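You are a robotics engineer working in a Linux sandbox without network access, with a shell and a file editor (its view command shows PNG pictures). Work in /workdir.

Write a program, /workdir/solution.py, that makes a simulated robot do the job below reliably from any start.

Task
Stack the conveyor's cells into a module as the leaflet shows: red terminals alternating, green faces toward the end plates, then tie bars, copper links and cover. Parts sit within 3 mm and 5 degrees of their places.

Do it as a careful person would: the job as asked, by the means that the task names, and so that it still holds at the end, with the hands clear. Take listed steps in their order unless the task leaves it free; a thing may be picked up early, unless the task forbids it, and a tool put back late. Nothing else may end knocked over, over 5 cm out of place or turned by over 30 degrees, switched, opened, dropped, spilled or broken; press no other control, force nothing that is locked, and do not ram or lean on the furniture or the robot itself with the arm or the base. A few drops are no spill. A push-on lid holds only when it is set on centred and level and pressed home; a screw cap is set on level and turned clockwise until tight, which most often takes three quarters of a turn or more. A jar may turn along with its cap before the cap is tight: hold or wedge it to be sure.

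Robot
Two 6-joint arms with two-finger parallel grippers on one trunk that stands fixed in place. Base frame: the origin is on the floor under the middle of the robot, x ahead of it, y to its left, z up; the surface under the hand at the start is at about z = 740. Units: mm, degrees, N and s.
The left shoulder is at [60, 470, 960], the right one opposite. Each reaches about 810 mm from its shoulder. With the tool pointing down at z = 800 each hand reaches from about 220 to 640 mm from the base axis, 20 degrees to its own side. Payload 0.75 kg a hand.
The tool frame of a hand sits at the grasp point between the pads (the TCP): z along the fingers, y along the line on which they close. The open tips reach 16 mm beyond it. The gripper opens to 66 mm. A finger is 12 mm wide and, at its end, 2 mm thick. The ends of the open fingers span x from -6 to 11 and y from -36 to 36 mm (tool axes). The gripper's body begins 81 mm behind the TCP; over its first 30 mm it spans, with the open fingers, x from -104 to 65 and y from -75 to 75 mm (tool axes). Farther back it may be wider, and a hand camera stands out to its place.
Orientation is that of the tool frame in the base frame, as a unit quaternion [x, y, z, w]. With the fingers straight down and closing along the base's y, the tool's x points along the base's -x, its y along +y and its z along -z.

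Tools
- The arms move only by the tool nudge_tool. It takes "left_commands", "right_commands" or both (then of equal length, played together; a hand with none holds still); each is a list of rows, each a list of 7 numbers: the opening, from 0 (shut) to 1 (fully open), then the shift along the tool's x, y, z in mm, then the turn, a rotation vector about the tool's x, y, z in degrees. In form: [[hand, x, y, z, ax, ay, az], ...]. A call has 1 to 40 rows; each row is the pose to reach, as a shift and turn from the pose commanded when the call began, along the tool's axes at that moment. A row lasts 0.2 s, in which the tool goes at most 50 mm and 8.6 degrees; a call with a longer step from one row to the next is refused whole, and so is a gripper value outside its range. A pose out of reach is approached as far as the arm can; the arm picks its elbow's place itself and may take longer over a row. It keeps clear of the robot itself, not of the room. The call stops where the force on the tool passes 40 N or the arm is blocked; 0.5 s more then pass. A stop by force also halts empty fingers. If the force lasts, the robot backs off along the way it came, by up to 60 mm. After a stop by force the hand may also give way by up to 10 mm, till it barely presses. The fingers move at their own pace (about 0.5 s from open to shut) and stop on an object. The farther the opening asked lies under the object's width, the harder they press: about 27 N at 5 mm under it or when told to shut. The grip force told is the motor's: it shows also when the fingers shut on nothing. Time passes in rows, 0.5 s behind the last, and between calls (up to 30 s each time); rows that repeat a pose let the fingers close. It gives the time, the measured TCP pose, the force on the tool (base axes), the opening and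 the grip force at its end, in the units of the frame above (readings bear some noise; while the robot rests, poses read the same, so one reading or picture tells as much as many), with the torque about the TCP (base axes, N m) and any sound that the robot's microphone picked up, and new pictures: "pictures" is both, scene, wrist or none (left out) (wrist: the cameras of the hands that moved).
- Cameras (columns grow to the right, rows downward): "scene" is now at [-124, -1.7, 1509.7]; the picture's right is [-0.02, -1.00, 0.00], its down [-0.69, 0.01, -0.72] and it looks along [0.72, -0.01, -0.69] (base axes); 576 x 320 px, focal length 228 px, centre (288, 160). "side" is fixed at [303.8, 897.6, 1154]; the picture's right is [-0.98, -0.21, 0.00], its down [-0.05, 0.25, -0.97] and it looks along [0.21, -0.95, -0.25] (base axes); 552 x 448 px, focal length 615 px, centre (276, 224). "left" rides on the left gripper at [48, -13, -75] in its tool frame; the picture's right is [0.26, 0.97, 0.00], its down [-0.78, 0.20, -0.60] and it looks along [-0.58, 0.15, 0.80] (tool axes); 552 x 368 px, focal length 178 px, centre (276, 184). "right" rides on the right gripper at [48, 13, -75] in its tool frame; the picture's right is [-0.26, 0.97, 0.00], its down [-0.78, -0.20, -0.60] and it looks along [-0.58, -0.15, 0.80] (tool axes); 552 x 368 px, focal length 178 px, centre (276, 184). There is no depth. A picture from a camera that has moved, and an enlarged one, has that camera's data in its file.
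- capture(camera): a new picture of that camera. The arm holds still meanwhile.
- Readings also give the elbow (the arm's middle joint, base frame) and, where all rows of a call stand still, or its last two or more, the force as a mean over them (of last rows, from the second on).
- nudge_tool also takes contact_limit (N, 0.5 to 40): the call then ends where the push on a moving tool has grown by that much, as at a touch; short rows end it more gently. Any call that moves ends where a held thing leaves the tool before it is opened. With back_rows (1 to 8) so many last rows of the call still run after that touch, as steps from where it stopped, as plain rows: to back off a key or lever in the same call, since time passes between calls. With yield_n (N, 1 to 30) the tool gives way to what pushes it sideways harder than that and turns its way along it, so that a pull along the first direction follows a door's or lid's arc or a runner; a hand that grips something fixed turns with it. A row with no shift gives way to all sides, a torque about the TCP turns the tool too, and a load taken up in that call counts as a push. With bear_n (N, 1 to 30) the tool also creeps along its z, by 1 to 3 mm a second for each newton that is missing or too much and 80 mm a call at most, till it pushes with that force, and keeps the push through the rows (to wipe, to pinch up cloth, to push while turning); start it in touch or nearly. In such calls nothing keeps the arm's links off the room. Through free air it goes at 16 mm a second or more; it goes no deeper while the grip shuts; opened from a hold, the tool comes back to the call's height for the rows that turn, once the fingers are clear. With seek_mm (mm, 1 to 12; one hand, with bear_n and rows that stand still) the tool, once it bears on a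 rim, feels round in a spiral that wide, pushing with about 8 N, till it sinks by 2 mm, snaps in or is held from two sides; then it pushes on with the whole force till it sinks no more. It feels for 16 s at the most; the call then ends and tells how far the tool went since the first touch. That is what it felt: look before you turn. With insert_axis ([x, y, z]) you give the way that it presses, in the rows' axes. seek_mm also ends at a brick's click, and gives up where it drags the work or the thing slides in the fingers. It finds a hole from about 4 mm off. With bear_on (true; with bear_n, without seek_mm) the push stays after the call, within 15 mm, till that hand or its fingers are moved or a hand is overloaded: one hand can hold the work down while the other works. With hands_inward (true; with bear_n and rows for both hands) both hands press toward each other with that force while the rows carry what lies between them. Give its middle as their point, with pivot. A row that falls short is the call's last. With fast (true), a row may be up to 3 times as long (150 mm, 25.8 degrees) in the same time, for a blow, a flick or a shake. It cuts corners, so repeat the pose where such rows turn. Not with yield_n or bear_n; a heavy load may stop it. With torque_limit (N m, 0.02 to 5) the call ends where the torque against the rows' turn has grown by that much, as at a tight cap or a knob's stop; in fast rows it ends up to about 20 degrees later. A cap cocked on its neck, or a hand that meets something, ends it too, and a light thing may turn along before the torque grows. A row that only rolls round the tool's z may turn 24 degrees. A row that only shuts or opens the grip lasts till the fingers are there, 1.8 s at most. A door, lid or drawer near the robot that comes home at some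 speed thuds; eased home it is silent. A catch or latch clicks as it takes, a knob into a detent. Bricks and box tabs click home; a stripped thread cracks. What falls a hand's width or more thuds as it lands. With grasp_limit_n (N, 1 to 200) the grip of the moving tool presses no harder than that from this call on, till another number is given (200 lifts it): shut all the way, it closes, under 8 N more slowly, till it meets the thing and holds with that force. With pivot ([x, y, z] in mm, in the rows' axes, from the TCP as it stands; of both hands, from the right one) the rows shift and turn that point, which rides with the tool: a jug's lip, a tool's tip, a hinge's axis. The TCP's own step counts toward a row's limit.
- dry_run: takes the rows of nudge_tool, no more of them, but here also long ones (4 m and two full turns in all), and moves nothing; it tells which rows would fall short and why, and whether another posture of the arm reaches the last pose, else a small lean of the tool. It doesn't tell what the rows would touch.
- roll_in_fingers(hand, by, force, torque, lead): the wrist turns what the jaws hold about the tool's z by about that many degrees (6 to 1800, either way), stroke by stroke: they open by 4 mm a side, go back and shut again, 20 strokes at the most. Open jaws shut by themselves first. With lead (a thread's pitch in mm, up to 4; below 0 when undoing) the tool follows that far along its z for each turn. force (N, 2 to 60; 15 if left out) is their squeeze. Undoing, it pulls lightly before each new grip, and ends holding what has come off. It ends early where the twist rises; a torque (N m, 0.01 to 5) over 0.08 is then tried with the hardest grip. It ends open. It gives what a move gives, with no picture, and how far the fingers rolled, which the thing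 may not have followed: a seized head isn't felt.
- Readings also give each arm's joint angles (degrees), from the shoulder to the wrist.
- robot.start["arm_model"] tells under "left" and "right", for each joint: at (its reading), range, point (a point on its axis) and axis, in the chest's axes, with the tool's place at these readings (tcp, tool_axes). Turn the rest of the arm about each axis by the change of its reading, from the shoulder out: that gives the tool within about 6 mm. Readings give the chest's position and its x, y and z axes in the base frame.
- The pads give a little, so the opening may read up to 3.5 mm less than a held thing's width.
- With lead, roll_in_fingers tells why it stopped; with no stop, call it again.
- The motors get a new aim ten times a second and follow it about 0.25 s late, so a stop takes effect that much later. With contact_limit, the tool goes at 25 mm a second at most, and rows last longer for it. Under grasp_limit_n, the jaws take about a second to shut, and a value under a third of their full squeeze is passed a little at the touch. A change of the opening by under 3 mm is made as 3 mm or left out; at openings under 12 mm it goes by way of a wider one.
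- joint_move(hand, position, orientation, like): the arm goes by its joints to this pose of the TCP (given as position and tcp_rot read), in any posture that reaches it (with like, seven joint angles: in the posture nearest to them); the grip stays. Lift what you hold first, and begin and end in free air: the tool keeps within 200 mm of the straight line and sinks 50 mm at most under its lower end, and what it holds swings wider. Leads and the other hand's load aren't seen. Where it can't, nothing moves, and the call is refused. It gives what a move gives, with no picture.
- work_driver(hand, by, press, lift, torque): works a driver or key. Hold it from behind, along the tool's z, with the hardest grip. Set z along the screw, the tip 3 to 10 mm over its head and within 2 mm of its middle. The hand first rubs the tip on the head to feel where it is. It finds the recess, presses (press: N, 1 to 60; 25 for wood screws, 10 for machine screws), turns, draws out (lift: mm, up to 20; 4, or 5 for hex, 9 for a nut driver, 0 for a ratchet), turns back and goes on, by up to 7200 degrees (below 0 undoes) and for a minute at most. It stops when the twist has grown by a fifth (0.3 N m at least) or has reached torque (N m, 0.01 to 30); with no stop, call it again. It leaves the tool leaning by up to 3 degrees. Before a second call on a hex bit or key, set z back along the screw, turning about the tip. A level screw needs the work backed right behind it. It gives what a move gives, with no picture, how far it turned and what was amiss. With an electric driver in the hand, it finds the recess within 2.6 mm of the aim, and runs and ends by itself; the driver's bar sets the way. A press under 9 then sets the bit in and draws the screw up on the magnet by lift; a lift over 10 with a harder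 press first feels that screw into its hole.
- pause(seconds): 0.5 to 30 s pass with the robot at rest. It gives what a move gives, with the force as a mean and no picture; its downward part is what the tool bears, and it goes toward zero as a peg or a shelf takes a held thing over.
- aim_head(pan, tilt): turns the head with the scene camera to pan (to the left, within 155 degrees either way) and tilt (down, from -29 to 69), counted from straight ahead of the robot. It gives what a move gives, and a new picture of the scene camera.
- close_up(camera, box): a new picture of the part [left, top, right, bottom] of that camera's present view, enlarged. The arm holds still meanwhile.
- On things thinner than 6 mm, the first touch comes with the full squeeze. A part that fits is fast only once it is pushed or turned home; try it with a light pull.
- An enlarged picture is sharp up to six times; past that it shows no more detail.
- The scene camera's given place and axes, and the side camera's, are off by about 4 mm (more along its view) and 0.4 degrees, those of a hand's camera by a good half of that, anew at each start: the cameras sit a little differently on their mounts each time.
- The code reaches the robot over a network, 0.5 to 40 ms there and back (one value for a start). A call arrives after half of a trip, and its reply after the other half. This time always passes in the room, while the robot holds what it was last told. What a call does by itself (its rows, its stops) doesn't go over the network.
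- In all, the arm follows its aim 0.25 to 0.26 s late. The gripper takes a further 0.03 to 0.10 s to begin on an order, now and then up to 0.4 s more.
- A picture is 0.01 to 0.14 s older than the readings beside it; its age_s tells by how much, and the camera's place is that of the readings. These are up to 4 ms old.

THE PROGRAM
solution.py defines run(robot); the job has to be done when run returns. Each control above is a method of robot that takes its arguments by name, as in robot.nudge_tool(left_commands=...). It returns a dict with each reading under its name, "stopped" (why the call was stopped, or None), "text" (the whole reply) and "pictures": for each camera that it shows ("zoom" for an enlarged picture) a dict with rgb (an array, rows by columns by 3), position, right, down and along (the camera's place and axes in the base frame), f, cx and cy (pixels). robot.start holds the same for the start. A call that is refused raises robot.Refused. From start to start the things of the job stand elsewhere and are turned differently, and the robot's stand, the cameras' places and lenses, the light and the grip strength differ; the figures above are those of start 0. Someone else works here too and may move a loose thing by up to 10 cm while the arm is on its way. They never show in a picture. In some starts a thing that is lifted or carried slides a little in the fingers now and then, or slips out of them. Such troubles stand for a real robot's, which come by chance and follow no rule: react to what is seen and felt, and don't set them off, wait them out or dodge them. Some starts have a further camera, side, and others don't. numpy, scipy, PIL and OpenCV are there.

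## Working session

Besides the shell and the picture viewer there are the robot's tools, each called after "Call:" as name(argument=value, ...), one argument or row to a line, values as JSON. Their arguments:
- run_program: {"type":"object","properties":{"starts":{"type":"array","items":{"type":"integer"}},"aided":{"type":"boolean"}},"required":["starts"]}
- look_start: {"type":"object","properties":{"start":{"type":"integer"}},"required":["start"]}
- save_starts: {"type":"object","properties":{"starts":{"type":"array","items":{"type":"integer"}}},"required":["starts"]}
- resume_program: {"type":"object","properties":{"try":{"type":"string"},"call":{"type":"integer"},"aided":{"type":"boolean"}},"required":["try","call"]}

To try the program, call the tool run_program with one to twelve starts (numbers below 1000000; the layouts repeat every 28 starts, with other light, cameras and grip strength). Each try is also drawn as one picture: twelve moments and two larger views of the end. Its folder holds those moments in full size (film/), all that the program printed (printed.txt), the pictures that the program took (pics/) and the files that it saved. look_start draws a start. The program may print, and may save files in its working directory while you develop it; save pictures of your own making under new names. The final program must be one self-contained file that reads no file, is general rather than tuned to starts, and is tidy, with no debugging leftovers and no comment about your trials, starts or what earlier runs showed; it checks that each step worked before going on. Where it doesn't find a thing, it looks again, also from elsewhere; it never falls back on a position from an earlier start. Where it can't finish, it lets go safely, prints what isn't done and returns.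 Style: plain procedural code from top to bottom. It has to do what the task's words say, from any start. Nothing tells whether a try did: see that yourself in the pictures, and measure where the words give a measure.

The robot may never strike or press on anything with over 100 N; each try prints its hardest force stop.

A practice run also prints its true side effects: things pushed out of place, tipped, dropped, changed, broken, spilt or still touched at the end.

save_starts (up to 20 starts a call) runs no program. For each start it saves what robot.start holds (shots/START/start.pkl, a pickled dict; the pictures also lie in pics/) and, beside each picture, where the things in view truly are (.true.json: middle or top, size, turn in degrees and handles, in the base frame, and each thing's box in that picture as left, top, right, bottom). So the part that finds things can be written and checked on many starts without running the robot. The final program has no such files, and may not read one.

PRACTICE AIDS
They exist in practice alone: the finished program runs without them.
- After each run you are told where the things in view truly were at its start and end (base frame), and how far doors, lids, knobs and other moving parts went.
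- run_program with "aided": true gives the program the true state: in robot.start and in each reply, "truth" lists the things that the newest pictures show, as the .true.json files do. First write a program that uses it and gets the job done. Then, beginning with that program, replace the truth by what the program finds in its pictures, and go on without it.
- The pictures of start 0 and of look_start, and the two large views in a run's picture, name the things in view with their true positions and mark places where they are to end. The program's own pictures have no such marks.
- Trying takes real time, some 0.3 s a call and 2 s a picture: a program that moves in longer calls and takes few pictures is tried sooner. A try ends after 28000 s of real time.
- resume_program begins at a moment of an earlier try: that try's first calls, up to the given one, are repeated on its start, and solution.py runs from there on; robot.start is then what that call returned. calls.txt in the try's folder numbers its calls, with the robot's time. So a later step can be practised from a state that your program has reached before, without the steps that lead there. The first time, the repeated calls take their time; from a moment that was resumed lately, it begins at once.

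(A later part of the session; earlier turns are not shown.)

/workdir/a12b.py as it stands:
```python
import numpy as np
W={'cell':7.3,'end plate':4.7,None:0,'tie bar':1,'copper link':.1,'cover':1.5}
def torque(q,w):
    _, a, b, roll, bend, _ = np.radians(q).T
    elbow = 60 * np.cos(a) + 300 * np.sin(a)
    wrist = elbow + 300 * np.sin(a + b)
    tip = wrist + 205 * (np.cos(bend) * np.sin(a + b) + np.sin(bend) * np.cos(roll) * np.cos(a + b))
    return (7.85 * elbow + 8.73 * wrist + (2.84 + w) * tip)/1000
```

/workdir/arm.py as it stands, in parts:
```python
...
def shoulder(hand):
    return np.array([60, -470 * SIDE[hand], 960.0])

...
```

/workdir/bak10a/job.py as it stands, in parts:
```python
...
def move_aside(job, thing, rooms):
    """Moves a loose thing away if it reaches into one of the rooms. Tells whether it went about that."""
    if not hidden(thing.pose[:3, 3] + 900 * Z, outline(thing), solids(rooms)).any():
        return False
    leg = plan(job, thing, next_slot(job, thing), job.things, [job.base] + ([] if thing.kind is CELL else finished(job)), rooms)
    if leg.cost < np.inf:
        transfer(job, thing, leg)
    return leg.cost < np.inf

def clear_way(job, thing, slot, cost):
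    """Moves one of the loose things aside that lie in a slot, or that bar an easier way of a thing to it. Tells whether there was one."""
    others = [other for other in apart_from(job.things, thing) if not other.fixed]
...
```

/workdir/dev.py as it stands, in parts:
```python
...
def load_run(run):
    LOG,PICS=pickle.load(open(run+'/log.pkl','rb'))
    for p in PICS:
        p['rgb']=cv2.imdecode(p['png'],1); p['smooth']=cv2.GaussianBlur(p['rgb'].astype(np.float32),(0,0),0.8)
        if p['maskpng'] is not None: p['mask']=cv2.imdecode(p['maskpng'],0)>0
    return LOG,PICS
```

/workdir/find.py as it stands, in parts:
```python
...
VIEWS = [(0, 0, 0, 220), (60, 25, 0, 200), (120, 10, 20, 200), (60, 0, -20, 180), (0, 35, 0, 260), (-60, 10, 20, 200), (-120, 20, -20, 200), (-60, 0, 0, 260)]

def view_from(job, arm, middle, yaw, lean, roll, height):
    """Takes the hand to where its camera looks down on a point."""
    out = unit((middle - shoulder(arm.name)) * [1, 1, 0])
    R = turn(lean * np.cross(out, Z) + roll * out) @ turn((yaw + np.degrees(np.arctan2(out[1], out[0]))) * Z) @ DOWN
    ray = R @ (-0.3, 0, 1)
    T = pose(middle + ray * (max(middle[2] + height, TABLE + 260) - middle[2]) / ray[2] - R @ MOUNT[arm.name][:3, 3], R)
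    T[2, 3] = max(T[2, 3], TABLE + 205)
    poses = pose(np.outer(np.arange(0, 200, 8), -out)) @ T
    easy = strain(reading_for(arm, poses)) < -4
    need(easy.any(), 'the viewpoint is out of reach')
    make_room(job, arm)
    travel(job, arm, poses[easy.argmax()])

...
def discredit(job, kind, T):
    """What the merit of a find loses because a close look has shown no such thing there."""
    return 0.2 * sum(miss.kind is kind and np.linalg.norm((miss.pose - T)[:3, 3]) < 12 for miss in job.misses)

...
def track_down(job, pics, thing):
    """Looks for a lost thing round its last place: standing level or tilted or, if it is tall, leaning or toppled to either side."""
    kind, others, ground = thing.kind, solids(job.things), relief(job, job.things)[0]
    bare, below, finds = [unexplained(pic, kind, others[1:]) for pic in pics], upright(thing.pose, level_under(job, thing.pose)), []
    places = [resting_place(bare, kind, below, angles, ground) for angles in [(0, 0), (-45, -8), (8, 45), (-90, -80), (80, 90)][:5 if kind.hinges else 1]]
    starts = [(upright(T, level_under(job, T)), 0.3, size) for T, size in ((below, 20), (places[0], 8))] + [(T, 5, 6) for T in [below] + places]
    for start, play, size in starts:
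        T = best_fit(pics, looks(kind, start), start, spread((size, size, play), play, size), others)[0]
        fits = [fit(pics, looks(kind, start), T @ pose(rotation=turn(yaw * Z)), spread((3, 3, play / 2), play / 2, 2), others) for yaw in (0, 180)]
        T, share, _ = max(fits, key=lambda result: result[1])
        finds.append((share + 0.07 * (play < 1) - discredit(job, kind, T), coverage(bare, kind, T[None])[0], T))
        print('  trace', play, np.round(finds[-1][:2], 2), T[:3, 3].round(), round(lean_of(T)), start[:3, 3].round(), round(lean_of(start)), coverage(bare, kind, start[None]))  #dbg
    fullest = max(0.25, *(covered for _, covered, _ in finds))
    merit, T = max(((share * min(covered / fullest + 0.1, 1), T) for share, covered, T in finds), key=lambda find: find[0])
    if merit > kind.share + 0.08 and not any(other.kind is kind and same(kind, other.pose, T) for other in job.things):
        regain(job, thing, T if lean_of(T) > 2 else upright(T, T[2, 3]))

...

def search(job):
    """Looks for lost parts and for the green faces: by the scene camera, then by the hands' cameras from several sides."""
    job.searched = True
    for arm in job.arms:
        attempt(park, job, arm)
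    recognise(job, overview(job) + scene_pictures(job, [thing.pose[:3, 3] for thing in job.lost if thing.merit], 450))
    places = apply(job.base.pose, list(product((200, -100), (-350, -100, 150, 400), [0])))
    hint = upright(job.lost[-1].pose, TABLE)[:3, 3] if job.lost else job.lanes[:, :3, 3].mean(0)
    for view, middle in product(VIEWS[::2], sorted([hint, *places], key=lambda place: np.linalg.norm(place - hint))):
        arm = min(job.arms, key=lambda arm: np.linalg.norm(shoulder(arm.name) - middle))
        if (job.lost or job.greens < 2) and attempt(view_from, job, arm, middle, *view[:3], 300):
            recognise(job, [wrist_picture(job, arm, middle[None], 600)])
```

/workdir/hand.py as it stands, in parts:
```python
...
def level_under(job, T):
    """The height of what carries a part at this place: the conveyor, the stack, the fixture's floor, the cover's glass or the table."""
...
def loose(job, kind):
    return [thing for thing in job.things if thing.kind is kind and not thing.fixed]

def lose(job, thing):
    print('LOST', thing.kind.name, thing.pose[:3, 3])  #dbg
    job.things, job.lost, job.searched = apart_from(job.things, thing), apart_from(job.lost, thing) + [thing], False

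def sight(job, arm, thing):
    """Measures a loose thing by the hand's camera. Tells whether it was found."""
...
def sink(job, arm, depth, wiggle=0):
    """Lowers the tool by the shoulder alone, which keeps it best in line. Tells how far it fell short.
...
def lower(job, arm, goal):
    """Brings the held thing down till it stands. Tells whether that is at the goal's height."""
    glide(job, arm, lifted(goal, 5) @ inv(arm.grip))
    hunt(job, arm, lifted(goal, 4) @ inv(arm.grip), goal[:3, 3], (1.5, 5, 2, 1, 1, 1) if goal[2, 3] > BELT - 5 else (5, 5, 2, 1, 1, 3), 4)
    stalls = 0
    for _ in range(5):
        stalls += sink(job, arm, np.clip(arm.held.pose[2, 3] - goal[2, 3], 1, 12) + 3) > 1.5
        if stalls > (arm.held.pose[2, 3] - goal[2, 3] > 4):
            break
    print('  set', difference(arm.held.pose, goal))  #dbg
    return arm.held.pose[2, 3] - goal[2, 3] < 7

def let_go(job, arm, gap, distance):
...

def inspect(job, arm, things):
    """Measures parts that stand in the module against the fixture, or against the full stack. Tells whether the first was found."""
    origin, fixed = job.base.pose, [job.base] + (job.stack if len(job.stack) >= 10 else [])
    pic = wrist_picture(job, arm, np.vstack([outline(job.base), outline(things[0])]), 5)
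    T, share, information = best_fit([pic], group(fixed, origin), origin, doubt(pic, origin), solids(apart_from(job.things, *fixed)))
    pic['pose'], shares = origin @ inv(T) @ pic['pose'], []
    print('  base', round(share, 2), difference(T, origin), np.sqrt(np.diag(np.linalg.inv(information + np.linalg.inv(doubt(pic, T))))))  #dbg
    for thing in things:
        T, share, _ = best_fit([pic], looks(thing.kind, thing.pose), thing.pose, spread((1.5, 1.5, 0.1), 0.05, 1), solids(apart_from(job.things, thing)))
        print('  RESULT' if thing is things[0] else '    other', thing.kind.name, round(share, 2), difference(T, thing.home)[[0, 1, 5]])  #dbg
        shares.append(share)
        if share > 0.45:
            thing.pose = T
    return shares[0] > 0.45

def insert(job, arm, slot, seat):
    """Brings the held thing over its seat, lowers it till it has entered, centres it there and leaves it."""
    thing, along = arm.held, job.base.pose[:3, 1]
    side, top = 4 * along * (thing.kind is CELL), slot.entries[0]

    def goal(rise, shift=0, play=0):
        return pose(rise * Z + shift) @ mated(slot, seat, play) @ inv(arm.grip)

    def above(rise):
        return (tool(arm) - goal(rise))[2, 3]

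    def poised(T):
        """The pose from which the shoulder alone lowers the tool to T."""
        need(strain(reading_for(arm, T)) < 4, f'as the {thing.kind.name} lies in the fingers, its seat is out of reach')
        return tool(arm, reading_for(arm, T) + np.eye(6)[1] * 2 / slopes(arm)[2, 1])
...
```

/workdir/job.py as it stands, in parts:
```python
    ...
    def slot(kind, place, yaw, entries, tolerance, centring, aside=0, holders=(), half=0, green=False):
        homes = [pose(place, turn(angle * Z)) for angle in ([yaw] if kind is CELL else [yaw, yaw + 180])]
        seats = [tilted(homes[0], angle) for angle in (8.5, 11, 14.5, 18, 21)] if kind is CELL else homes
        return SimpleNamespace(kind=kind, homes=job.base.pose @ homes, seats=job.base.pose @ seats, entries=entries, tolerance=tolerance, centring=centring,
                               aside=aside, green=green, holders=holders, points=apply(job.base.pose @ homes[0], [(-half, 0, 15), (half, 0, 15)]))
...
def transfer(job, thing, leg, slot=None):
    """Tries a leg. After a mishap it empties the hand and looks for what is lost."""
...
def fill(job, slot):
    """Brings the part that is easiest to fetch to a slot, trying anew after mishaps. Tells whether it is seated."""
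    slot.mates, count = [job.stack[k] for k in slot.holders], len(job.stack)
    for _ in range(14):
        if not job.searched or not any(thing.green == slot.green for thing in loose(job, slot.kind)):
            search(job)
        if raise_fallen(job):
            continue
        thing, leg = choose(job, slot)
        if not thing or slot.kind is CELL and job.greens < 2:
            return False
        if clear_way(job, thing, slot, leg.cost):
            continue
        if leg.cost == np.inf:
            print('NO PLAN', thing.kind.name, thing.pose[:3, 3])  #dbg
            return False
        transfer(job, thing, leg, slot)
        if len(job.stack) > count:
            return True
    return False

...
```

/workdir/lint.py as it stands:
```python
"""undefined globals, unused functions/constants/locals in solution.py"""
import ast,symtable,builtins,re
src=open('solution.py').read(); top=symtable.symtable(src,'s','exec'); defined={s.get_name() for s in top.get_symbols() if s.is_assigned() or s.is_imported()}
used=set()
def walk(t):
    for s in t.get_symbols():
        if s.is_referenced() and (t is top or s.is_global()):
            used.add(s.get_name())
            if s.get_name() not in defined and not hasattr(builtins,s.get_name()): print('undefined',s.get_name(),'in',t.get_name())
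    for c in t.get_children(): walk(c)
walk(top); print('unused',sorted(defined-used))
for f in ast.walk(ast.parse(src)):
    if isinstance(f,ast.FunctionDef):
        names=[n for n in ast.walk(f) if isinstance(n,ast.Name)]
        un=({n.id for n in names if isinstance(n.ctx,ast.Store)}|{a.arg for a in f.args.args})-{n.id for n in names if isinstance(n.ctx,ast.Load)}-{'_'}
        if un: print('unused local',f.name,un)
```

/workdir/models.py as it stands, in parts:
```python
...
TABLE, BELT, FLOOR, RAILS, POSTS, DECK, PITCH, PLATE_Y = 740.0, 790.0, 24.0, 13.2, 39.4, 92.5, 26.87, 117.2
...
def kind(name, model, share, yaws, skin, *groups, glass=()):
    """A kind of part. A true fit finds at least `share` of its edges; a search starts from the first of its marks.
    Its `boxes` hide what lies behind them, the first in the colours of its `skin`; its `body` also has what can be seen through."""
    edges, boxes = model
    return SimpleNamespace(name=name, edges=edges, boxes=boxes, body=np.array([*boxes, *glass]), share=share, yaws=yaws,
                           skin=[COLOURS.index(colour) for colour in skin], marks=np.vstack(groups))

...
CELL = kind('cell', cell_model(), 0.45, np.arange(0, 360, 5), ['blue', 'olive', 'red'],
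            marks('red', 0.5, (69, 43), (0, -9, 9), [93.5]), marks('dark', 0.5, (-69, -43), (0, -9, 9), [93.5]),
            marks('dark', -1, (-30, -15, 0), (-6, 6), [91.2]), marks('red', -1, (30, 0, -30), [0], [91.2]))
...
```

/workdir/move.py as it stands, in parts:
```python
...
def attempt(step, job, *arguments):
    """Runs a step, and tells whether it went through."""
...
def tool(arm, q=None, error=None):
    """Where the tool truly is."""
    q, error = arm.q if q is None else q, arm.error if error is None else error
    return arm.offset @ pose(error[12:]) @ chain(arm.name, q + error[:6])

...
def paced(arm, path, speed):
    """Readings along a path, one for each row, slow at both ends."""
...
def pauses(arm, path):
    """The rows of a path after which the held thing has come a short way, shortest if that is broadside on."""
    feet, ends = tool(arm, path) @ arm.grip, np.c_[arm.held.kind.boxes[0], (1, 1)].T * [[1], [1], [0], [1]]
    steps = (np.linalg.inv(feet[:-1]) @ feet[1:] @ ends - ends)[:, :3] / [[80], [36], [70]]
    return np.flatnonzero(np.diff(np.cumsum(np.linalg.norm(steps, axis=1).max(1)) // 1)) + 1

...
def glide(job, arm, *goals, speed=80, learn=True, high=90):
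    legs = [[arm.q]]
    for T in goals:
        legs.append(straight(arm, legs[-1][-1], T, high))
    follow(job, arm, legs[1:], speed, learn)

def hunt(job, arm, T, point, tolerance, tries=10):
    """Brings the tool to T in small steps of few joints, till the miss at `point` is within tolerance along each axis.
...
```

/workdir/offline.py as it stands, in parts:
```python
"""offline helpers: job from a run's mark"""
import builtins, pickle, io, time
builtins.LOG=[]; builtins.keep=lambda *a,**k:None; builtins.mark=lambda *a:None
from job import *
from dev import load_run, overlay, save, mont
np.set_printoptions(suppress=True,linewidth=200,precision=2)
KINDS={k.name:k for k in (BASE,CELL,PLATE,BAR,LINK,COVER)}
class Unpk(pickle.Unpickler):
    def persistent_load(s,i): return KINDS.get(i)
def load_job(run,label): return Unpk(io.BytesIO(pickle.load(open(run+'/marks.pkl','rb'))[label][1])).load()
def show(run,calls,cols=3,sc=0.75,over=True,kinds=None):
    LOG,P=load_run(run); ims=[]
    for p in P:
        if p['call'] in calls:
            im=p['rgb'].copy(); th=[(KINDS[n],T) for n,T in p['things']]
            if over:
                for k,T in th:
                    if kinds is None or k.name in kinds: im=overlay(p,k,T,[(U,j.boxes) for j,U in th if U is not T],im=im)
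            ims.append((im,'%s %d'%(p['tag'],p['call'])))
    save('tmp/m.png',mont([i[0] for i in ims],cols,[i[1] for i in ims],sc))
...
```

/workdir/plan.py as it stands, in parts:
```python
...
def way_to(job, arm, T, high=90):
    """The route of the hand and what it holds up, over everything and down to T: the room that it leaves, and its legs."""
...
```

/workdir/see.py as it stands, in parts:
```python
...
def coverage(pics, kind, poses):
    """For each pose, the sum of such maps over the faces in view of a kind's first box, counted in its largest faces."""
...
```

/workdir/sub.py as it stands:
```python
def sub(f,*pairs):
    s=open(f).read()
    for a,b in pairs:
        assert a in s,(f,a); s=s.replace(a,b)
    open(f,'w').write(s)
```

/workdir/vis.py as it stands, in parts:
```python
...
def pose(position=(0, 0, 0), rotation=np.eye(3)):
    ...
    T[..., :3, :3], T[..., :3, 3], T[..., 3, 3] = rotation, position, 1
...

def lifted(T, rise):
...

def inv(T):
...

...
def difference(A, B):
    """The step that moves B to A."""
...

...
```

```bash
cd /workdir && sed -n 385,421p runs/038_start12/out.txt | cut -c1-220; cat fake.py | head -40; wc -l sim.py
```

```text
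    other cell 0.86 [0.08 0.55 0.65]
== s5 call 387 t 544 wall 885 cpu 85 {'joint_move': 7, 'aim_head': 2, 'close_up': 115, 'nudge_tool': 666}
PLAN r c23 D37L45a10 q52H>55H(-17,-477,0) cell [526.94  18.3  790.  ]
  travel right 36.0 [[49.0, 32.0, 116.0], [49.0, 32.0, 116.0], [40.0, 61.0, 50.0], [42.0, 63.0, 47.0]] 
  sight 0.85 [-0.59 -0.32  0.51 -0.41  0.05  0.5 ]
  hunt 1 [ 0.27 -0.14  2.47  0.58 -0.39 -0.04]
  hunt 2 [ 0.85  0.03 -0.23  1.24  0.22  0.24]
  gap 27.9 33.1 [-0.5   2.15  0.15  0.4   1.25  1.79]
  held 0.87 [ 4.77 -0.32  5.82  0.38  6.53 -0.56] [0.89 0.25 0.16 0.21 0.56 0.08] 177 26.4
ANEW r c18 D36L37a12 q46H>59H(-51,382,50)
  routes [(22, 30), (23, 30), (22, 30), (22, 27), (23, 27), (22, 27)]
  travel right 23.0 [[52.0, 51.0, 50.0], [52.0, 34.0, 66.0], [52.0, 38.0, 60.0], [58.0, 37.0, 58.0]] 
  held 0.84 [-0.24  0.69 -0.01 -0.36 -0.17 -0.23] [0.88 0.26 0.15 0.21 0.55 0.08] 0 26.4
  watch 4.4 3.8 [527.45  24.51 874.45]
  held 0.88 [-0.39  0.64 -0.04 -0.36 -0.29 -0.17] [0.86 0.24 0.15 0.2  0.54 0.07] 0 26.4
  watch -0.7 -1.4 [514.83  36.64 912.28]
  held 0.88 [-0.29  0.77 -0.01 -0.35 -0.2  -0.25] [0.86 0.24 0.15 0.21 0.54 0.08] 0 26.4
  watch 19.5 17.5 [479.75  61.72 889.4 ]
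carry: the cell hangs too low
FAILED
  routes [(36, 9), (36, 9), (36, 9), (36, 9), (36, 9), (36, 9)]
  travel right 36.0 [[51.0, 36.0, 65.0], [51.0, 36.0, 65.0], [58.0, 34.0, 61.0], [58.0, 37.0, 58.0]] 
  held 0.85 [-1.91  1.14  1.69 -0.8  -0.31  0.14] [0.88 0.26 0.15 0.21 0.55 0.08] 1 26.4
  watch -3.9 -6.5 [455.25  91.22 842.73]
  held 0.9 [-1.13 -0.67  1.73  0.08  0.2   0.8 ] [0.85 0.25 0.15 0.2  0.54 0.07] 1 26.2
  hunt 4 [-0.65 -0.09 -3.5  -0.82  0.09  0.13]
  sink 10.5 0.2
  sink 10.3 -0.0
  set [ 2.5   1.58  7.39  1.23  0.16 -0.13]
set_down: the spot is taken
set_down: there is no free way for the hand
LOST cell [458.39  92.87 812.5 ]
  hunt 4 [-0.11  1.63 -3.38 -0.57 -0.38  0.08]
  sink 10.4 0.4
  sink 10.1 -0.0
  set [1.74 0.21 7.13 1.34 0.57 0.07]
  travel right 99.0 [[51.0, 43.0, 60.0], [51.0, 43.0, 60.0], [-12.0, 99.0, 93.0], [-12.0, 99.0, 93.0]] 
"""job from the truth of shots/S"""
from offline import *
import json,glob
def fake(s):
    th={}
    for f in sorted(glob.glob('shots/%d/pics/*.true.json'%s)):
        for t in json.load(open(f))['things']: th[(t['name'],*t['centre'])]=t
    lens={'f':178,'centre':np.array([275.5,183.5])}
    job=SimpleNamespace(arms=[new_arm(h,lens) for h in SIDE],things=[],stack=[])
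    for t in th.values():
        n=t['name']; k=CELL if 'cell' in n else PLATE if 'plate' in n else BAR if 'bar' in n else LINK if 'link' in n else COVER if 'cover' in n else None
        if k is None: continue
        yaw=t['yaw']+(90 if t['size'][0]<t['size'][1] else 0)+(180 if k is CELL else 0)
        job.things.append(SimpleNamespace(kind=k,pose=pose((*t['centre'][:2],t['foot_top_z'][0]),turn(yaw*Z)),fixed=False,green=('green' in n) if k is CELL else None))
    c=np.array([t.pose[:3,3] for t in job.things if t.kind is CELL]); cx,cy=np.median(c[:,0])-108,np.sort(c[:,1])[1]
    job.base=SimpleNamespace(kind=BASE,pose=pose((cx+121.7,cy-308.2,TABLE)),fixed=True,green=None); job.things.insert(0,job.base)
    return job
if __name__=='__main__':
  for s in range(28):
    j=fake(s); b=j.base.pose[:2,3]; out='%2d base %4.0f %4.0f '%(s,*b)
    for t in j.things:
        if t.kind is PLATE:
            p=t.pose[:2,3]; yaw=np.degrees(np.arctan2(t.pose[1,0],t.pose[0,0]))%180
            out+='| %4.0f %4.0f yaw %3.0f '%(*p,yaw)
            for h in SIDE:
                d=p-shoulder(h)[:2]; out+='%s r%3.0f a%4.0f '%(h[0],np.hypot(*d),(np.degrees(np.arctan2(d[1],d[0]))-yaw+90)%180-90) if np.hypot(*d)<800 else ' '*13
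    print(out,sum(t.kind is COVER for t in j.things))
95 sim.py
```

```bash
cd /workdir && cat > a45.py <<'EOF'
from offline import *
import hand as H, plan as PL
LOG_,P=load_run('runs/038_start12')
job=load_job('runs/038_start12','s5'); arm=job.arms[1]
pp=[p for p in P if 390<=p['call']<=410 and p['tag']=='right']
for p in pp: print(p['call'],p['q'],p['tool'][:3,3],p['held'] and (p['tool']@p['held'][1])[:3,3])
p=[p for p in pp if p['held']][0]
thing=min(loose(job,CELL),key=lambda t:np.linalg.norm(t.pose[:2,3]-(527,18)))
arm.q=p['q']; arm.gap=p['gap']; arm.held=thing; arm.grip=p['held'][1]; thing.pose=tool(arm)@arm.grip
goal=min(job.lanes,key=lambda T:np.linalg.norm(T[:3,3]-job.base.pose[:3,3]-(-51,382,50))+np.abs(T[:3,0]-thing.pose[:3,0]).sum())
room,legs=way_to(job,arm,lifted(goal,20)@inv(arm.grip))
path=np.vstack([*[paced(arm,l,110) for l in legs],legs[-1][-1]])
pa=pauses(arm,path)
for k,q in enumerate(path): print(k,q,(tool(arm,q)@arm.grip)[:3,3],'*'*(k in pa))
EOF
python3 a45.py
```

```text
396 [ 38.6   51.61  50.93  34.88  49.88 122.68] [524.96  13.63 883.43] [526.39  18.99 816.86]
398 [ 38.58  51.51  38.94  29.42  61.87 131.9 ] [526.56  13.77 942.72] [527.01  24.7  874.58]
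400 [ 40.08  51.39  32.17  28.13  67.4  133.68] [512.85  25.5  980.5 ] [514.83  36.74 912.33]
402 [ 43.86  51.34  36.11  28.29  65.1  130.86] [478.28  51.81 957.81] [479.66  61.66 889.38]
404 [ 47.82  55.48  36.09  26.76  60.74 133.62] [454.46  82.91 913.65] [455.    91.38 845.03]
406 [ 47.96  58.22  37.75  27.56  57.72 132.03] [454.08  84.5  875.25] [454.01  91.78 804.21]
  routes [(19, 31), (23, 32), (16, 46), (19, 28), (21, 28), (16, 43)]
  travel right 21.0 [[52.0, 51.0, 50.0], [52.0, 33.0, 67.0], [53.0, 38.0, 59.0], [55.0, 47.0, 49.0]] 
0 [ 38.62  51.61  49.59  34.03  51.3  123.97] [526.28  18.99 822.96] 
1 [ 38.65  51.61  46.99  32.58  53.95 126.25] [526.29  19.   835.15] 
2 [ 38.68  51.61  43.25  30.9   57.58 129.09] [526.41  19.01 853.48] 
3 [ 38.69  51.61  39.63  29.7   60.94 131.41] [526.29  18.94 871.85] 
4 [ 38.69  51.61  36.14  28.81  63.94 133.34] [526.33  18.96 890.24] *
5 [ 38.68  51.61  33.86  28.36  65.76 134.45] [526.36  18.98 902.5 ] 
6 [ 38.64  51.61  32.79  28.25  66.73 134.99] [525.93  18.62 908.21] 
7 [ 39.02  51.61  32.51  28.75  66.85 134.51] [521.88  23.44 910.72] 
8 [ 39.79  51.61  31.98  29.77  67.07 133.53] [513.66  33.01 915.72] *
9 [ 40.98  51.61  32.62  31.6   66.39 131.35] [500.42  47.34 915.5 ] 
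10 [ 42.25  51.93  33.42  33.15  65.46 129.42] [487.04  61.17 910.43] *
11 [ 43.84  52.32  34.45  32.98  63.83 129.77] [475.24  73.28 900.96] 
12 [ 45.28  52.7   36.06  32.7   61.67 130.11] [465.19  83.26 887.87] 
13 [ 46.2   52.91  37.35  32.63  60.05 130.16] [458.6   89.55 878.76] 
14 [ 46.66  52.92  38.19  32.67  59.08 130.06] [455.25  92.63 874.19] *
15 [ 46.74  53.43  38.36  32.62  58.55 129.76] [455.73  93.17 867.66] 
16 [ 46.73  53.63  40.76  33.58  56.32 127.99] [455.73  93.2  853.23] 
17 [ 46.7   53.77  44.88  35.66  52.36 124.53] [455.72  93.18 831.64] 
18 [ 46.69  54.24  46.88  37.05  50.14 122.37] [455.73  93.17 817.23] 
19 [ 46.69  54.7   47.4   37.55  49.36 121.6 ] [455.72  93.13 810.  ] 
20 [ 46.69  54.7   47.4   37.55  49.36 121.6 ] [455.72  93.13 810.  ] 
```

```bash
cd /workdir && grep -n -B12 "  set \[" runs/03[2468]_start*/out.txt | grep -E "PLAN|ANEW|  set \[|slid" | cut -c1-150 | tail -100; sed -n 400,403p runs/038_start12/calls.txt | cut -c1-400
```

```text
runs/038_start13/out.txt:78:  set [-0.54 -0.04 -0.47 -0.05  0.28  0.3 ]
runs/038_start13/out.txt:162:  set [-1.14  1.21 -1.41  0.15  0.21 -0.05]
runs/038_start13/out.txt:579:  set [ 0.52 -1.14  0.2  -0.23  0.17  0.16]
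runs/038_start13/out.txt-679-PLAN r c18 L8 q23>50(-159,13,0) copper link [ 307.03 -293.17  740.  ]
runs/038_start13/out.txt:690:  set [ 0.2  -0.26  0.44 -0.27  0.37 -0.17]
runs/038_start13/out.txt-725-PLAN r c14 L0x q36>28(-77,-226,0) copper link [304.77 -99.27 740.  ]
runs/038_start13/out.txt:737:  set [-4.17 -1.77 -0.06 -0.56  0.95 -0.23]
runs/038_start36/out.txt-50-PLAN r c22 DRAGL52x q59H>46H(141,42,0) end plate [651.74 -46.8  740.  ]
runs/038_start36/out.txt-57-  slid [-1.25 -0.85  4.14 -0.41  0.27  0.03] [3.0, 2.9, -6.5]
runs/038_start36/out.txt:61:  set [-0.88 -0.28  0.88 -0.03  0.27 -0.3 ]
runs/038_start36/out.txt-64-PLAN r c15 L45x q46H>55(121,-228,0) end plate [ 596.08 -100.9   740.  ]
runs/038_start36/out.txt:76:  set [ 0.19  0.71  1.2  -0.01  0.02 -0.3 ]
runs/038_start36/out.txt-79-PLAN r c11 L37x q41>22(41,-48,24) end plate [ 640.03 -254.12  740.  ]
runs/038_start36/out.txt:91:  set [-3.27 -2.27 -1.14 -0.26  0.81 -0.13]
runs/038_start36/out.txt:156:  set [-0.74  2.99 -2.54  0.73  0.28  0.11]
runs/038_start36/out.txt:221:  set [ 0.03  3.83 -1.44  0.73  0.15 -0.  ]
runs/038_start36/out.txt:296:  set [-1.33  3.67 -1.34  0.73  0.19 -0.23]
runs/038_start36/out.txt:367:  set [-2.06  2.42 -2.36  0.49  0.58  0.02]
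runs/038_start39/out.txt-49-PLAN r c10 L37x q42>31(142,-171,0) end plate [ 636.6  -284.83  740.  ]
runs/038_start39/out.txt:61:  set [ 0.97  0.99  1.23  0.02 -0.04  0.19]
runs/038_start39/out.txt-93-PLAN r c34 L38x q50H>30(142,-201,0) end plate [619.33 -78.28 740.  ]
runs/038_start39/out.txt:105:  set [-1.52 -0.24 -0.15  0.03  0.44 -0.14]
runs/038_start39/out.txt-118-PLAN r c10 L8x q29>25(-78,-232,0) copper link [ 274.07 -151.43  740.  ]
runs/038_start39/out.txt:129:  set [-5.13 -0.66 -0.59 -0.48  1.35 -0.11]
runs/038_start39/out.txt:152:  set [-1.28 -0.13 -1.77  0.33  0.36  0.01]
runs/038_start39/out.txt:221:  set [-2.01  2.69 -1.02  0.75  0.54 -0.21]
runs/038_start39/out.txt:296:  set [-0.52  0.55 -1.37  0.06  0.08 -0.31]
runs/038_start39/out.txt:354:  set [ 0.6   2.26 -0.98  0.46  0.39  0.32]
runs/038_start39/out.txt:375:  set [-1.17  1.89  1.32  0.72  0.21 -0.09]
runs/038_start39/out.txt:453:  set [-0.42  0.46 -1.82  0.18  0.22  0.22]
runs/038_start39/out.txt-454-PLAN r c7 D50L0 q34>50Ht21/58 cell [311.66 -86.04 740.  ]
runs/038_start39/out.txt:464:  set [ 0.13 -1.22  0.42 -0.36 -0.05 -0.23]
runs/038_start39/out.txt:537:  set [-1.15  4.85 -1.07  0.78  0.42  0.2 ]
runs/038_start39/out.txt:595:  set [-2.13  1.73 -0.6   0.2   0.68  0.38]
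runs/038_start39/out.txt:865:  set [-1.37 -0.34  0.72  0.07  0.37  0.08]
runs/038_start49/out.txt-50-PLAN r c39 L52a32 q59H>62H(161,27,0) end plate [626.75   3.05 740.  ]
runs/038_start49/out.txt:62:  set [ 2.26 -1.78  0.02  0.09  0.08 -0.47]
runs/038_start49/out.txt-88-PLAN r c14 DRAGL37x q51H>28(141,-153,0) end plate [ 618.98 -112.53  739.9 ]
runs/038_start49/out.txt-95-  slid [-0.25 -0.91  7.62  0.08  0.11  0.18] [3.6, 1.9, -3.7]
runs/038_start49/out.txt:99:  set [-1.38 -0.39  1.08 -0.15  0.27 -0.03]
runs/038_start49/out.txt-136-PLAN r c18 L45x q55H>57(80,-513,0) end plate [ 673.29 -150.16  740.  ]
runs/038_start49/out.txt:148:  set [-3.11 -1.66  0.53 -0.46  0.46  0.47]
runs/038_start49/out.txt-161-PLAN r c11 L8x q39>28(-59,-243,0) copper link [293.22 -79.54 740.  ]
runs/038_start49/out.txt:172:  set [-1.99 -0.54  0.07  0.05  0.57 -0.11]
runs/038_start49/out.txt:194:  set [ 1.49  1.6  -0.91  0.15  0.04 -0.17]
runs/038_start49/out.txt:256:  set [0.65 1.52 1.83 0.65 0.09 0.33]
runs/038_start49/out.txt:327:  set [-0.08  0.4  -1.29  0.25  0.03 -0.09]
runs/038_start49/out.txt:404:  set [-1.37  3.12 -0.92  0.83  0.62  0.07]
runs/038_start51/out.txt-72-PLAN r c12 L37x q40H>44(141,-173,0) end plate [ 658.94 -228.32  739.82]
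runs/038_start51/out.txt:84:  set [-0.04  1.68  1.76  0.43 -0.06 -0.4 ]
runs/038_start51/out.txt-87-PLAN r c22 DRAGL45 q63H>55H(141,37,0) end plate [621.58 -36.36 740.  ]
runs/038_start51/out.txt-94-  slid [ 0.06 -4.41  3.42 -0.45  0.13  0.03] [0.3, 0.4, -3.6]
runs/038_start51/out.txt:98:  set [ 2.73 -0.46  1.66  0.15 -0.11 -0.4 ]
runs/038_start51/out.txt-101-PLAN r c14 L37x q47H>51(-39,-24,24) end plate [598.74 -98.45 740.  ]
runs/038_start51/out.txt:113:  set [-0.52 -0.26  0.9  -0.19  0.26  0.06]
runs/038_start51/out.txt:177:  set [-0.21  0.57 -0.31  0.35  0.43 -0.28]
runs/038_start51/out.txt:239:  set [ 0.45  1.08 -0.22  0.07  0.13 -0.07]
runs/038_start51/out.txt:326:  set [-2.04  1.37 -0.05  0.17  0.42 -0.22]
runs/038_start51/out.txt:396:  set [ 0.43  2.92  0.07  0.23  0.22 -0.12]
runs/038_start51/out.txt-397-PLAN r c9 D50L0 q40H>53Ht21/53 cell [316.28 -35.84 740.  ]
runs/038_start51/out.txt:407:  set [ 1.59  2.22  0.56 -1.18  0.6  -0.03]
runs/038_start51/out.txt:480:  set [-0.93  1.67 -0.23  0.35  0.26  0.  ]
runs/038_start51/out.txt-554-PLAN l c10 D48L15 q20>61Ht21/37 cell [405.62 337.93 790.  ]
runs/038_start51/out.txt:564:  set [-1.74 -0.05  0.72  0.2   0.58 -0.06]
runs/038_start51/out.txt-962-PLAN r c11 L23x q19>35(-58,-234,0) copper link [ 261.38 -491.09  740.  ]
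runs/038_start51/out.txt:973:  set [-2.45 -0.75  0.95 -0.02  0.76 -0.1 ]
runs/038_start68/out.txt-48-PLAN r c21 DRAGL45x q61H>42H(140,94,0) end plate [ 670.   -151.98  740.  ]
runs/038_start68/out.txt-55-  slid [-3.65 -0.36  1.35 -0.05  0.6   0.16] [-0.8, -0.1, -6.1]
runs/038_start68/out.txt:59:  set [ 0.48  1.6   2.84  0.03 -0.43  0.6 ]
runs/038_start68/out.txt-62-PLAN r c13 L60x q42>19(41,-26,24) end plate [ 646.67 -194.62  740.  ]
runs/038_start68/out.txt:74:  set [-0.89  0.37  1.38  0.39  0.62 -0.54]
runs/038_start68/out.txt:201:  set [ 0.16  0.9  -0.84  0.33  0.38  0.16]
runs/038_start68/out.txt:350:  set [-0.68  1.61 -0.95  0.38  0.45  0.32]
runs/038_start68/out.txt:420:  set [ 1.2   1.58 -0.11  0.25  0.32  0.29]
runs/038_start68/out.txt:438:  set [-1.14  2.56 -1.24  0.67  0.5  -0.18]
runs/038_start68/out.txt:535:  set [-0.35 -0.64 -0.05  0.49  0.98  0.16]
runs/038_start68/out.txt:554:  set [-0.09  2.86  0.56  0.5   0.41 -0.11]
runs/038_start68/out.txt-555-PLAN r c9 D49L8 q51H>54Ht21/52 cell [382.33  18.77 790.  ]
runs/038_start68/out.txt:565:  set [ 0.78 -1.32  1.87 -0.78  0.19 -0.08]
runs/038_start68/out.txt-611-PLAN r c11 L15x q24>42(-18,-237,0) copper link [ 354.36 -267.04  740.  ]
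runs/038_start68/out.txt:622:  set [-1.7  -0.59 -0.34 -0.01  0.95  0.13]
runs/038_start68/out.txt:655:  set [ 0.13  4.03 -2.91  0.86  0.13  0.52]
runs/038_start68/out.txt-656-PLAN r c7 D50L0 q25>50Ht18/59 cell [ 346.32 -194.01  740.  ]
runs/038_start68/out.txt:666:  set [-3.62 -0.71 -0.48 -0.39  0.26  0.01]
runs/038_start68/out.txt:736:  set [ 0.54 -1.8  -0.69 -0.14 -0.15 -0.04]
runs/038_start68/out.txt-794-PLAN r c14 L37x q34>41(44,-476,0) end plate [ 664.35 -399.94  740.  ]
runs/038_start68/out.txt:806:  set [-0.11  1.64 -1.13 -0.09  0.26  0.55]
runs/038_start68/out.txt-1163-PLAN r c23 L45a10 q30>32(-98,-207,0) copper link [ 380.59 -434.04  740.  ]
runs/038_start68/out.txt:1174:  set [-2.58  2.14  0.31  0.52  0.49  0.11]
runs/038_start68/out.txt-1213-PLAN r c40 L45xa40 q63>50(63,-386,0) cover [ 748.52 -655.78  740.  ]
runs/038_start68/out.txt:1224:  set [-0.32  1.51 -0.04  0.23  0.12 -0.24]
runs/038_start69/out.txt-50-PLAN r c16 L52x q52H>60H(101,-195,0) end plate [ 660.91 -101.34  740.  ]
runs/038_start69/out.txt:62:  set [-2.54 -2.48  0.39 -0.46  0.48  0.34]
runs/038_start69/out.txt:78:  set [-0.36 -0.02 -0.38  0.08  0.32  0.4 ]
runs/038_start69/out.txt:144:  set [-1.35  0.9  -1.47  0.38  0.37 -0.33]
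runs/038_start69/out.txt:632:  set [-1.1  -0.   -0.25 -0.17  0.24  0.17]
runs/038_start69/out.txt-732-PLAN r c18 L8 q23>50(-159,15,0) copper link [ 307.61 -298.53  740.  ]
runs/038_start69/out.txt:743:  set [-1.44 -1.89  0.41 -0.84  0.21  0.13]
runs/038_start69/out.txt-778-PLAN r c15 L15x q38>33(21,-225,0) copper link [ 306.95 -104.59  740.  ]
runs/038_start69/out.txt:790:  set [-0.08  0.03  0.25 -0.24  0.27  0.03]
400 568.2 s close_up
401 569.2 s nudge_tool
402 569.2 s close_up
403 571.9 s nudge_tool
```

```bash
cd /workdir && python3 - <<'EOF'
from sub import sub
sub('find.py',
("""        finds.append((share + 0.07 * (play < 1) - discredit(job, kind, T), coverage(bare, kind, T[None])[0], T))
""","""        sunk = np.clip(level_under(job, T) - T[2, 3] - 2, 0, 8)
        finds.append((share + 0.07 * (play < 1) - 0.03 * sunk - discredit(job, kind, T), coverage(bare, kind, T[None])[0], T))
"""),
("min(covered / fullest + 0.1, 1)","min(covered / fullest + 0.3, 1)"),
("""def search(job):
""","""def review(job, thing, view):
    \"\"\"Takes a close look at a loose thing. If it is not found where it was thought to be, it is lost.\"\"\"
    arm = nearest_arm(job, thing.pose[:3, 3])
    view_from(job, arm, thing.pose[:3, 3], *view)
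    if not sight(job, arm, thing):
        lose(job, thing)

def search(job):
"""),
("""        arm = min(job.arms, key=lambda arm: np.linalg.norm(shoulder(arm.name) - middle))
""","""        arm = nearest_arm(job, middle)
"""),
("""def view_from(job""","""def nearest_arm(job, point):
    return min(job.arms, key=lambda arm: np.linalg.norm(shoulder(arm.name) - point))

def view_from(job"""))
sub('job.py',
("""    for _ in range(14):
        if not job.searched""","""    for view in VIEWS * 2:
        if not job.searched"""),
("""        if leg.cost == np.inf:
            print('NO PLAN', thing.kind.name, thing.pose[:3, 3])  #dbg
            return False
        transfer(job, thing, leg, slot)
""","""        if leg.cost < np.inf:
            transfer(job, thing, leg, slot)
        else:
            print('NO PLAN', thing.kind.name, thing.pose[:3, 3])  #dbg
            attempt(review, job, thing, view)
"""))
sub('hand.py',
('''    """Brings the held thing down till it stands. Tells whether that is at the goal's height."""
    glide(job, arm, lifted(goal, 5) @ inv(arm.grip))
    hunt(job, arm, lifted(goal, 4) @ inv(arm.grip), goal[:3, 3], (1.5, 5, 2, 1, 1, 1) if goal[2, 3] > BELT - 5 else (5, 5, 2, 1, 1, 3), 4)
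    stalls = 0
    for _ in range(5):
        stalls += sink(job, arm, np.clip(arm.held.pose[2, 3] - goal[2, 3], 1, 12) + 3) > 1.5
        if stalls > (arm.held.pose[2, 3] - goal[2, 3] > 4):
            break
    print('  set', difference(arm.held.pose, goal))  #dbg
    return arm.held.pose[2, 3] - goal[2, 3] < 7
''','''    """Brings the held thing down till it stands; on the conveyor it tries to either side of a rail. Tells whether it came to the goal's height."""
    in_lane = abs(goal[2, 3] - BELT) < 5

    def height():
        return arm.held.pose[2, 3] - goal[2, 3]
    for shift in (0, -3.5, 3.5)[:3 if in_lane else 1]:
        aim, stalls = goal @ pose(shift * Y) @ inv(arm.grip), 0
        if shift:
            glide(job, arm, lifted(tool(arm), 8), lifted(aim, 14), speed=50, learn=False)
        glide(job, arm, lifted(aim, 5))
        hunt(job, arm, lifted(aim, 4), goal[:3, 3], (1.5, 5, 2, 1, 1, 1) if goal[2, 3] > BELT - 5 else (5, 5, 2, 1, 1, 3), 4)
        for _ in range(5):
            stalls += sink(job, arm, np.clip(height(), 1, 12) + 3) > 1.5
            if stalls > (height() > 4):
                break
        print('  set', difference(arm.held.pose, goal))  #dbg
        if not 4.5 < height() < 12:
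            break
    return height() < 7
'''),
('''    side, top = 4 * along * (thing.kind is CELL), slot.entries[0]
''','''    side, top = 4 * along * (thing.kind is CELL), slot.entries[0]
    if thing.kind is CELL:
        seat = pose(along * elbow_room(job.stack[-1], along)) @ seat
'''),
('''def inspect(job, arm, things):
''','''def elbow_room(neighbour, along):
    """How far beyond its seat a cell is set down, as it slides toward its neighbour when it is let go."""
    return np.clip(0.7 - 0.5 * (neighbour.pose - neighbour.home)[:3, 3] @ along, -0.8, 1.4)

def inspect(job, arm, things):
'''))
EOF
python3 a42.py 2>&1 | grep -v trace | cut -c1-150; cat sim.py
```

```text
034_start75 cell (384, -134)
FOUND cell [ 369.86 -114.51  748.15] 90 [-14.14  19.49 -17.5   -3.6  -91.24  28.04]
   14.4s
034_start69 cell (343, 261)
FOUND cell [339.03 263.86 790.06] 0 [-3.97  2.86  0.06  0.    0.    0.01]
   4.1s
029_start13 cell (382, 253)
FOUND cell [373.03 253.56 819.47] 94 [ -8.97   0.56   8.79 -66.93 -73.8  -60.61]
   9.6s
032_start36 end plate (654, -45)
FOUND end plate [610.19 -22.19 755.8 ] 91 [-43.81  22.81  16.27 115.2   -8.34 110.56]
   3.6s
034_start49 cell (542, 152)
   11.8s
032_start51 cell (529, 112)
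   13.9s
034_start49 cell (406, 165)
FOUND cell [405.74 170.2  790.  ] 0 [ -0.26   5.2  -19.41  -0.33  -0.81   0.29]
   4.2s
034_start69 end plate (460, -63)
FOUND end plate [474.16 -62.86 764.04] 0 [  14.16    0.14   -0.55   -2.23    1.35 -178.06]
   10.0s
032_start36 cell (340, 328)
FOUND cell [338.72 329.08 790.  ] 0 [-1.28  1.08 -0.    0.    0.    0.18]
   5.5s
"""kinematic simulation of go_on on surveyed states: sim.py start[:seed]..."""
import sys, os, contextlib, traceback
from offline import *
import job as J, find as F, hand as H, plan as PL, move as M
from a12b import torque
MODS=(J,F,H,PL,M)
def patch(name,f):
    for m in MODS:
        if hasattr(m,name): setattr(m,name,f)
def state(s,rng):
    for pre,label in (('027','seen'),('025','seen'),('022','end'),('024','s0')):
        if os.path.exists('runs/%s_start%s'%(pre,s)):
            job=load_job('runs/%s_start%s'%(pre,s),label); break
    for t in job.things:
        t.failures=[]; t.merit=1; t.moved=False; t.green=bool(t.green)
        if t.kind is CELL: t.pose[2,3]=BELT
    job.robot=SimpleNamespace(Refused=KeyboardInterrupt); job.lost=[]; job.misses=[]; job.searched=True; job.greens=2; job.slots=slots(job); job.stack=[]
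    job.furniture=[(pose(),np.array([ROBOT_DECK]))]
    for t in job.things: t.olive=getattr(t,'olive',0)
    job.scene['smooth']=np.zeros((330,590,3))
    with contextlib.redirect_stdout(io.StringIO()): F.furnish(job,loose(job,CELL))
    job.table[0,0]=-193
    for a in job.arms:
        a.error=rng.normal(size=15)*np.r_[.7,.6,.6,1.6,1,1.6,0,0,0,0,0,0,4,4,2]; a.true=SAG+PLAY*rng.normal(size=6)*0.4; a.limit=rng.uniform(11.4,12.2)
        a.offset=pose(); a.q=reading_for(a,park_pose(a)); a.parked=True; a.held=None; a.gap=66; a.bias=SAG.copy(); a.adrift=False
    job.floor=None; job.sliding=False; job.rng=rng; job.calls=0; job.rows=0; job.worst=99; job.reply={'left_force':0,'right_force':0,'left_finger_force':0,'right_finger_force':0}
    return job
def note(job,reply=None):
    for arm in job.arms:
        if arm.held: arm.held.pose=tool(arm)@arm.grip
def send(job,arm,commands):
    commands=np.array(commands); noise=job.rng.normal(size=6)*JITTER*0.8; job.calls+=1+len(commands)//40; job.rows+=len(commands); path=[]
    sag=centres(SimpleNamespace(**{**vars(arm),'bias':arm.true}),commands)-commands
    for c,s in zip(commands,sag):
        q=np.clip(arm.q,c-s+noise-PLAY,c-s+noise+PLAY)
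        if q[1]<arm.q[1] and torque(q*[1,0,1,1,1,1]+[0,arm.q[1],0,0,0,0],load(arm))>arm.limit and not job.sliding: q[1]=arm.q[1]
        if arm.held and job.floor is not None:
            below=job.floor-(tool(arm,q)@arm.grip)[2,3]
            if below>0: q[1]+=below/slopes(arm)[2,1]
        arm.q=q; path.append(q)
    if strain(np.array(path)).max()>6: print('STRAIN',np.array(path)[strain(np.array(path)).argmax()].round())
    if job.floor is None and len(commands)>12:
        height=relief(job,apart_from(job.things,arm.held))[0]; T=tool(arm,np.array(path))
        room=headroom(height,T,np.vstack([HAND_POINTS,finger_points(arm.gap)[::2]]))
        if arm.held: room=np.minimum(room,headroom(height,T,apply(arm.grip,shell(arm.held.kind.body,20))))
        if arm.held and arm.held.kind.hinges: F_=T@arm.grip; print('CARRY',arm.held.kind.name[0],len(F_),'room %.0f'%room[3:-4].min(),'tilt %.0f'%max(map(lean_of,F_)),(F_[::3,2,3]-TABLE).round().astype(int).tolist())
        if room[3:-4].min()<0:
            print('HIT',room.round().tolist()); k=3+room[3:-4].argmin(); pts=apply(T[k],bulk(arm)); h=height[np.clip(pts[:,0]-CORNER[0]+.5,0,999).astype(int),np.clip(pts[:,1]-CORNER[1]+.5,0,1899).astype(int)]; j=(pts[:,2]-h).argmin()
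            print('   at',bulk(arm)[j],pts[j],h[j],'path',[(apply(U,bulk(arm)[j])).round().tolist() for U in T[max(k-3,0):k+3]],np.array(path)[max(k-3,0):k+3].round().tolist(),[(t.kind.name,t.pose[:3,3].round().tolist()) for t in job.things if np.linalg.norm(t.pose[:2,3]-pts[j,:2])<150])
    note(job)
real_follow=M.follow
def follow(job,arm,legs,speed,learn=True,watch=None):
    if watch: print('PAUSES',len(pauses(arm,np.vstack([paced(arm,leg,speed) for leg in legs]))))
    real_follow(job,arm,legs,speed,learn)
def jump(job,arm,q): arm.q=q.copy(); arm.adrift=False; return True
def set_gap(job,arm,gap): arm.opening=gap/66; arm.gap=gap if gap else job.width; job.calls+=1
def sight(job,arm,thing): arm.gap=arm.opening*66; thing.pose=moved(thing.pose,job.rng.normal(size=6)*(1.2,1.2,0.3,0,0,0.3)); return True
def sight_held(job,arm,pic):
    if job.askew is not None: arm.grip=arm.gripped=job.askew; job.askew=None; note(job)
    if job.rng.random()<0.05: arm.grip=inv(tool(arm))@lifted(arm.held.pose,-4); note(job)
    return True
real=dict(set_down=H.set_down,take=H.take,lower=H.lower,insert=H.insert)
def take(job,arm,thing,grasp): job.askew=inv(grasp.reach) if thing.kind is PLATE and not grasp.seats and job.rng.random()<.7 else None; job.width=grasp.width; job.floor=None; arm.gap=grasp.gap; real['take'](job,arm,thing,grasp)
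def set_down(job,arm,goal,dragged=False):
    job.sliding=dragged; real['set_down'](job,arm,goal,dragged)
def lower(job,arm,goal):
    job.floor=goal[2,3]; job.sliding=False
    try: return real['lower'](job,arm,goal)
    finally: job.floor=None
def sight_module(job,arm,mates,points): job.floor=job.seat
def insert(job,arm,slot,seat):
    job.seat=seat[2,3]
    try: real['insert'](job,arm,slot,seat)
    finally: job.floor=None
def search(job):
    job.searched=True
    for t in job.lost: t.pose=upright(t.pose,level_under(job,t.pose))
    job.things+=job.lost; job.lost=[]
for n,f in dict(follow=follow,set_down=set_down,note=note,send=send,jump=jump,set_gap=set_gap,sight=sight,sight_held=sight_held,take=take,lower=lower,insert=insert,sight_module=sight_module,
                search=search,inspect=lambda *a:True,wrist_picture=lambda *a:None).items(): patch(n,f)
J.LAST=20
if __name__=='__main__':
  for arg in sys.argv[1:]:
    s,seed=(arg+':0').split(':')[:2]; job=state(s,np.random.default_rng(int(seed)*100+int(s)))
    t0=time.time(); buf=io.StringIO(); LOG.clear()
    with contextlib.redirect_stdout(buf):
        try: J.go_on(job)
        except Exception: traceback.print_exc(file=buf); print('EXC')
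    open('tmp/sim%s.txt'%arg,'w').write(buf.getvalue()); out=[]; n_=0
    for l in buf.getvalue().splitlines():
        if l.startswith('PLAN'):
            n_+=1; w=l.split(); n='C' if 'cell' in l else 'P' if 'plate' in l else 'B' if 'bar' in l else 'K' if 'link' in l else 'V'; last=n+':'+' '.join(w[1:5])
            if int(w[2][1:])>19 or 'DRAG' in l: out.append(last)
        elif l.startswith(('NO','Not','EXC','carry:','set_down:','park:','give_up','lower:','HIT','STRAIN')): out.append('<%s> %s'%(last,l[:50]))
    print('**',arg,'%.0fs'%(time.time()-t0),len(job.stack),'legs',n_,'calls',job.calls,' | '.join(out)[:900],flush=True)
```

```bash
cd /workdir && (timeout 550 python3 sim.py 12:1 > tmp/q1.txt 2>&1 & timeout 550 python3 sim.py 6:1 > tmp/q2.txt 2>&1; wait; cat tmp/q1.txt tmp/q2.txt | cut -c1-600); ./mk; python3 lint.py
```

```text
** 12:1 188s 20 legs 34 calls 607 P:r c22 DRAGL52x q60H>42H(141,93,0) | C:r c24 D37L45a11 q51H>57H(-17,-477,0) | C:l c24 D28L30a5 q47H>53H(-50,448,50) | C:l c48 DRAGD10L53a10 q59H>50H(93,474,50) | C:l c26 D28L30a5 q47H>53H(-50,448,50) | V:r c51 L53xa40 q64>43(82,-387,0)
** 6:1 95s 20 legs 26 calls 526 P:r c19 DRAGL45x q57H>32(142,-152,0) | P:r c27 DRAGL52a20 q62H>41(162,-121,0)
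undefined ROBOT in persistent_load
undefined ROBOT in mark
undefined ROBOT in keep
undefined ROBOT in run
unused []
unused local persistent_id {'s'}
unused local persistent_load {'s'}
```

```bash
cd /workdir && mkdir -p bak12 && cp vis.py models.py arm.py see.py move.py plan.py hand.py find.py job.py solution.py bak12/
```

```text
(no output)
```

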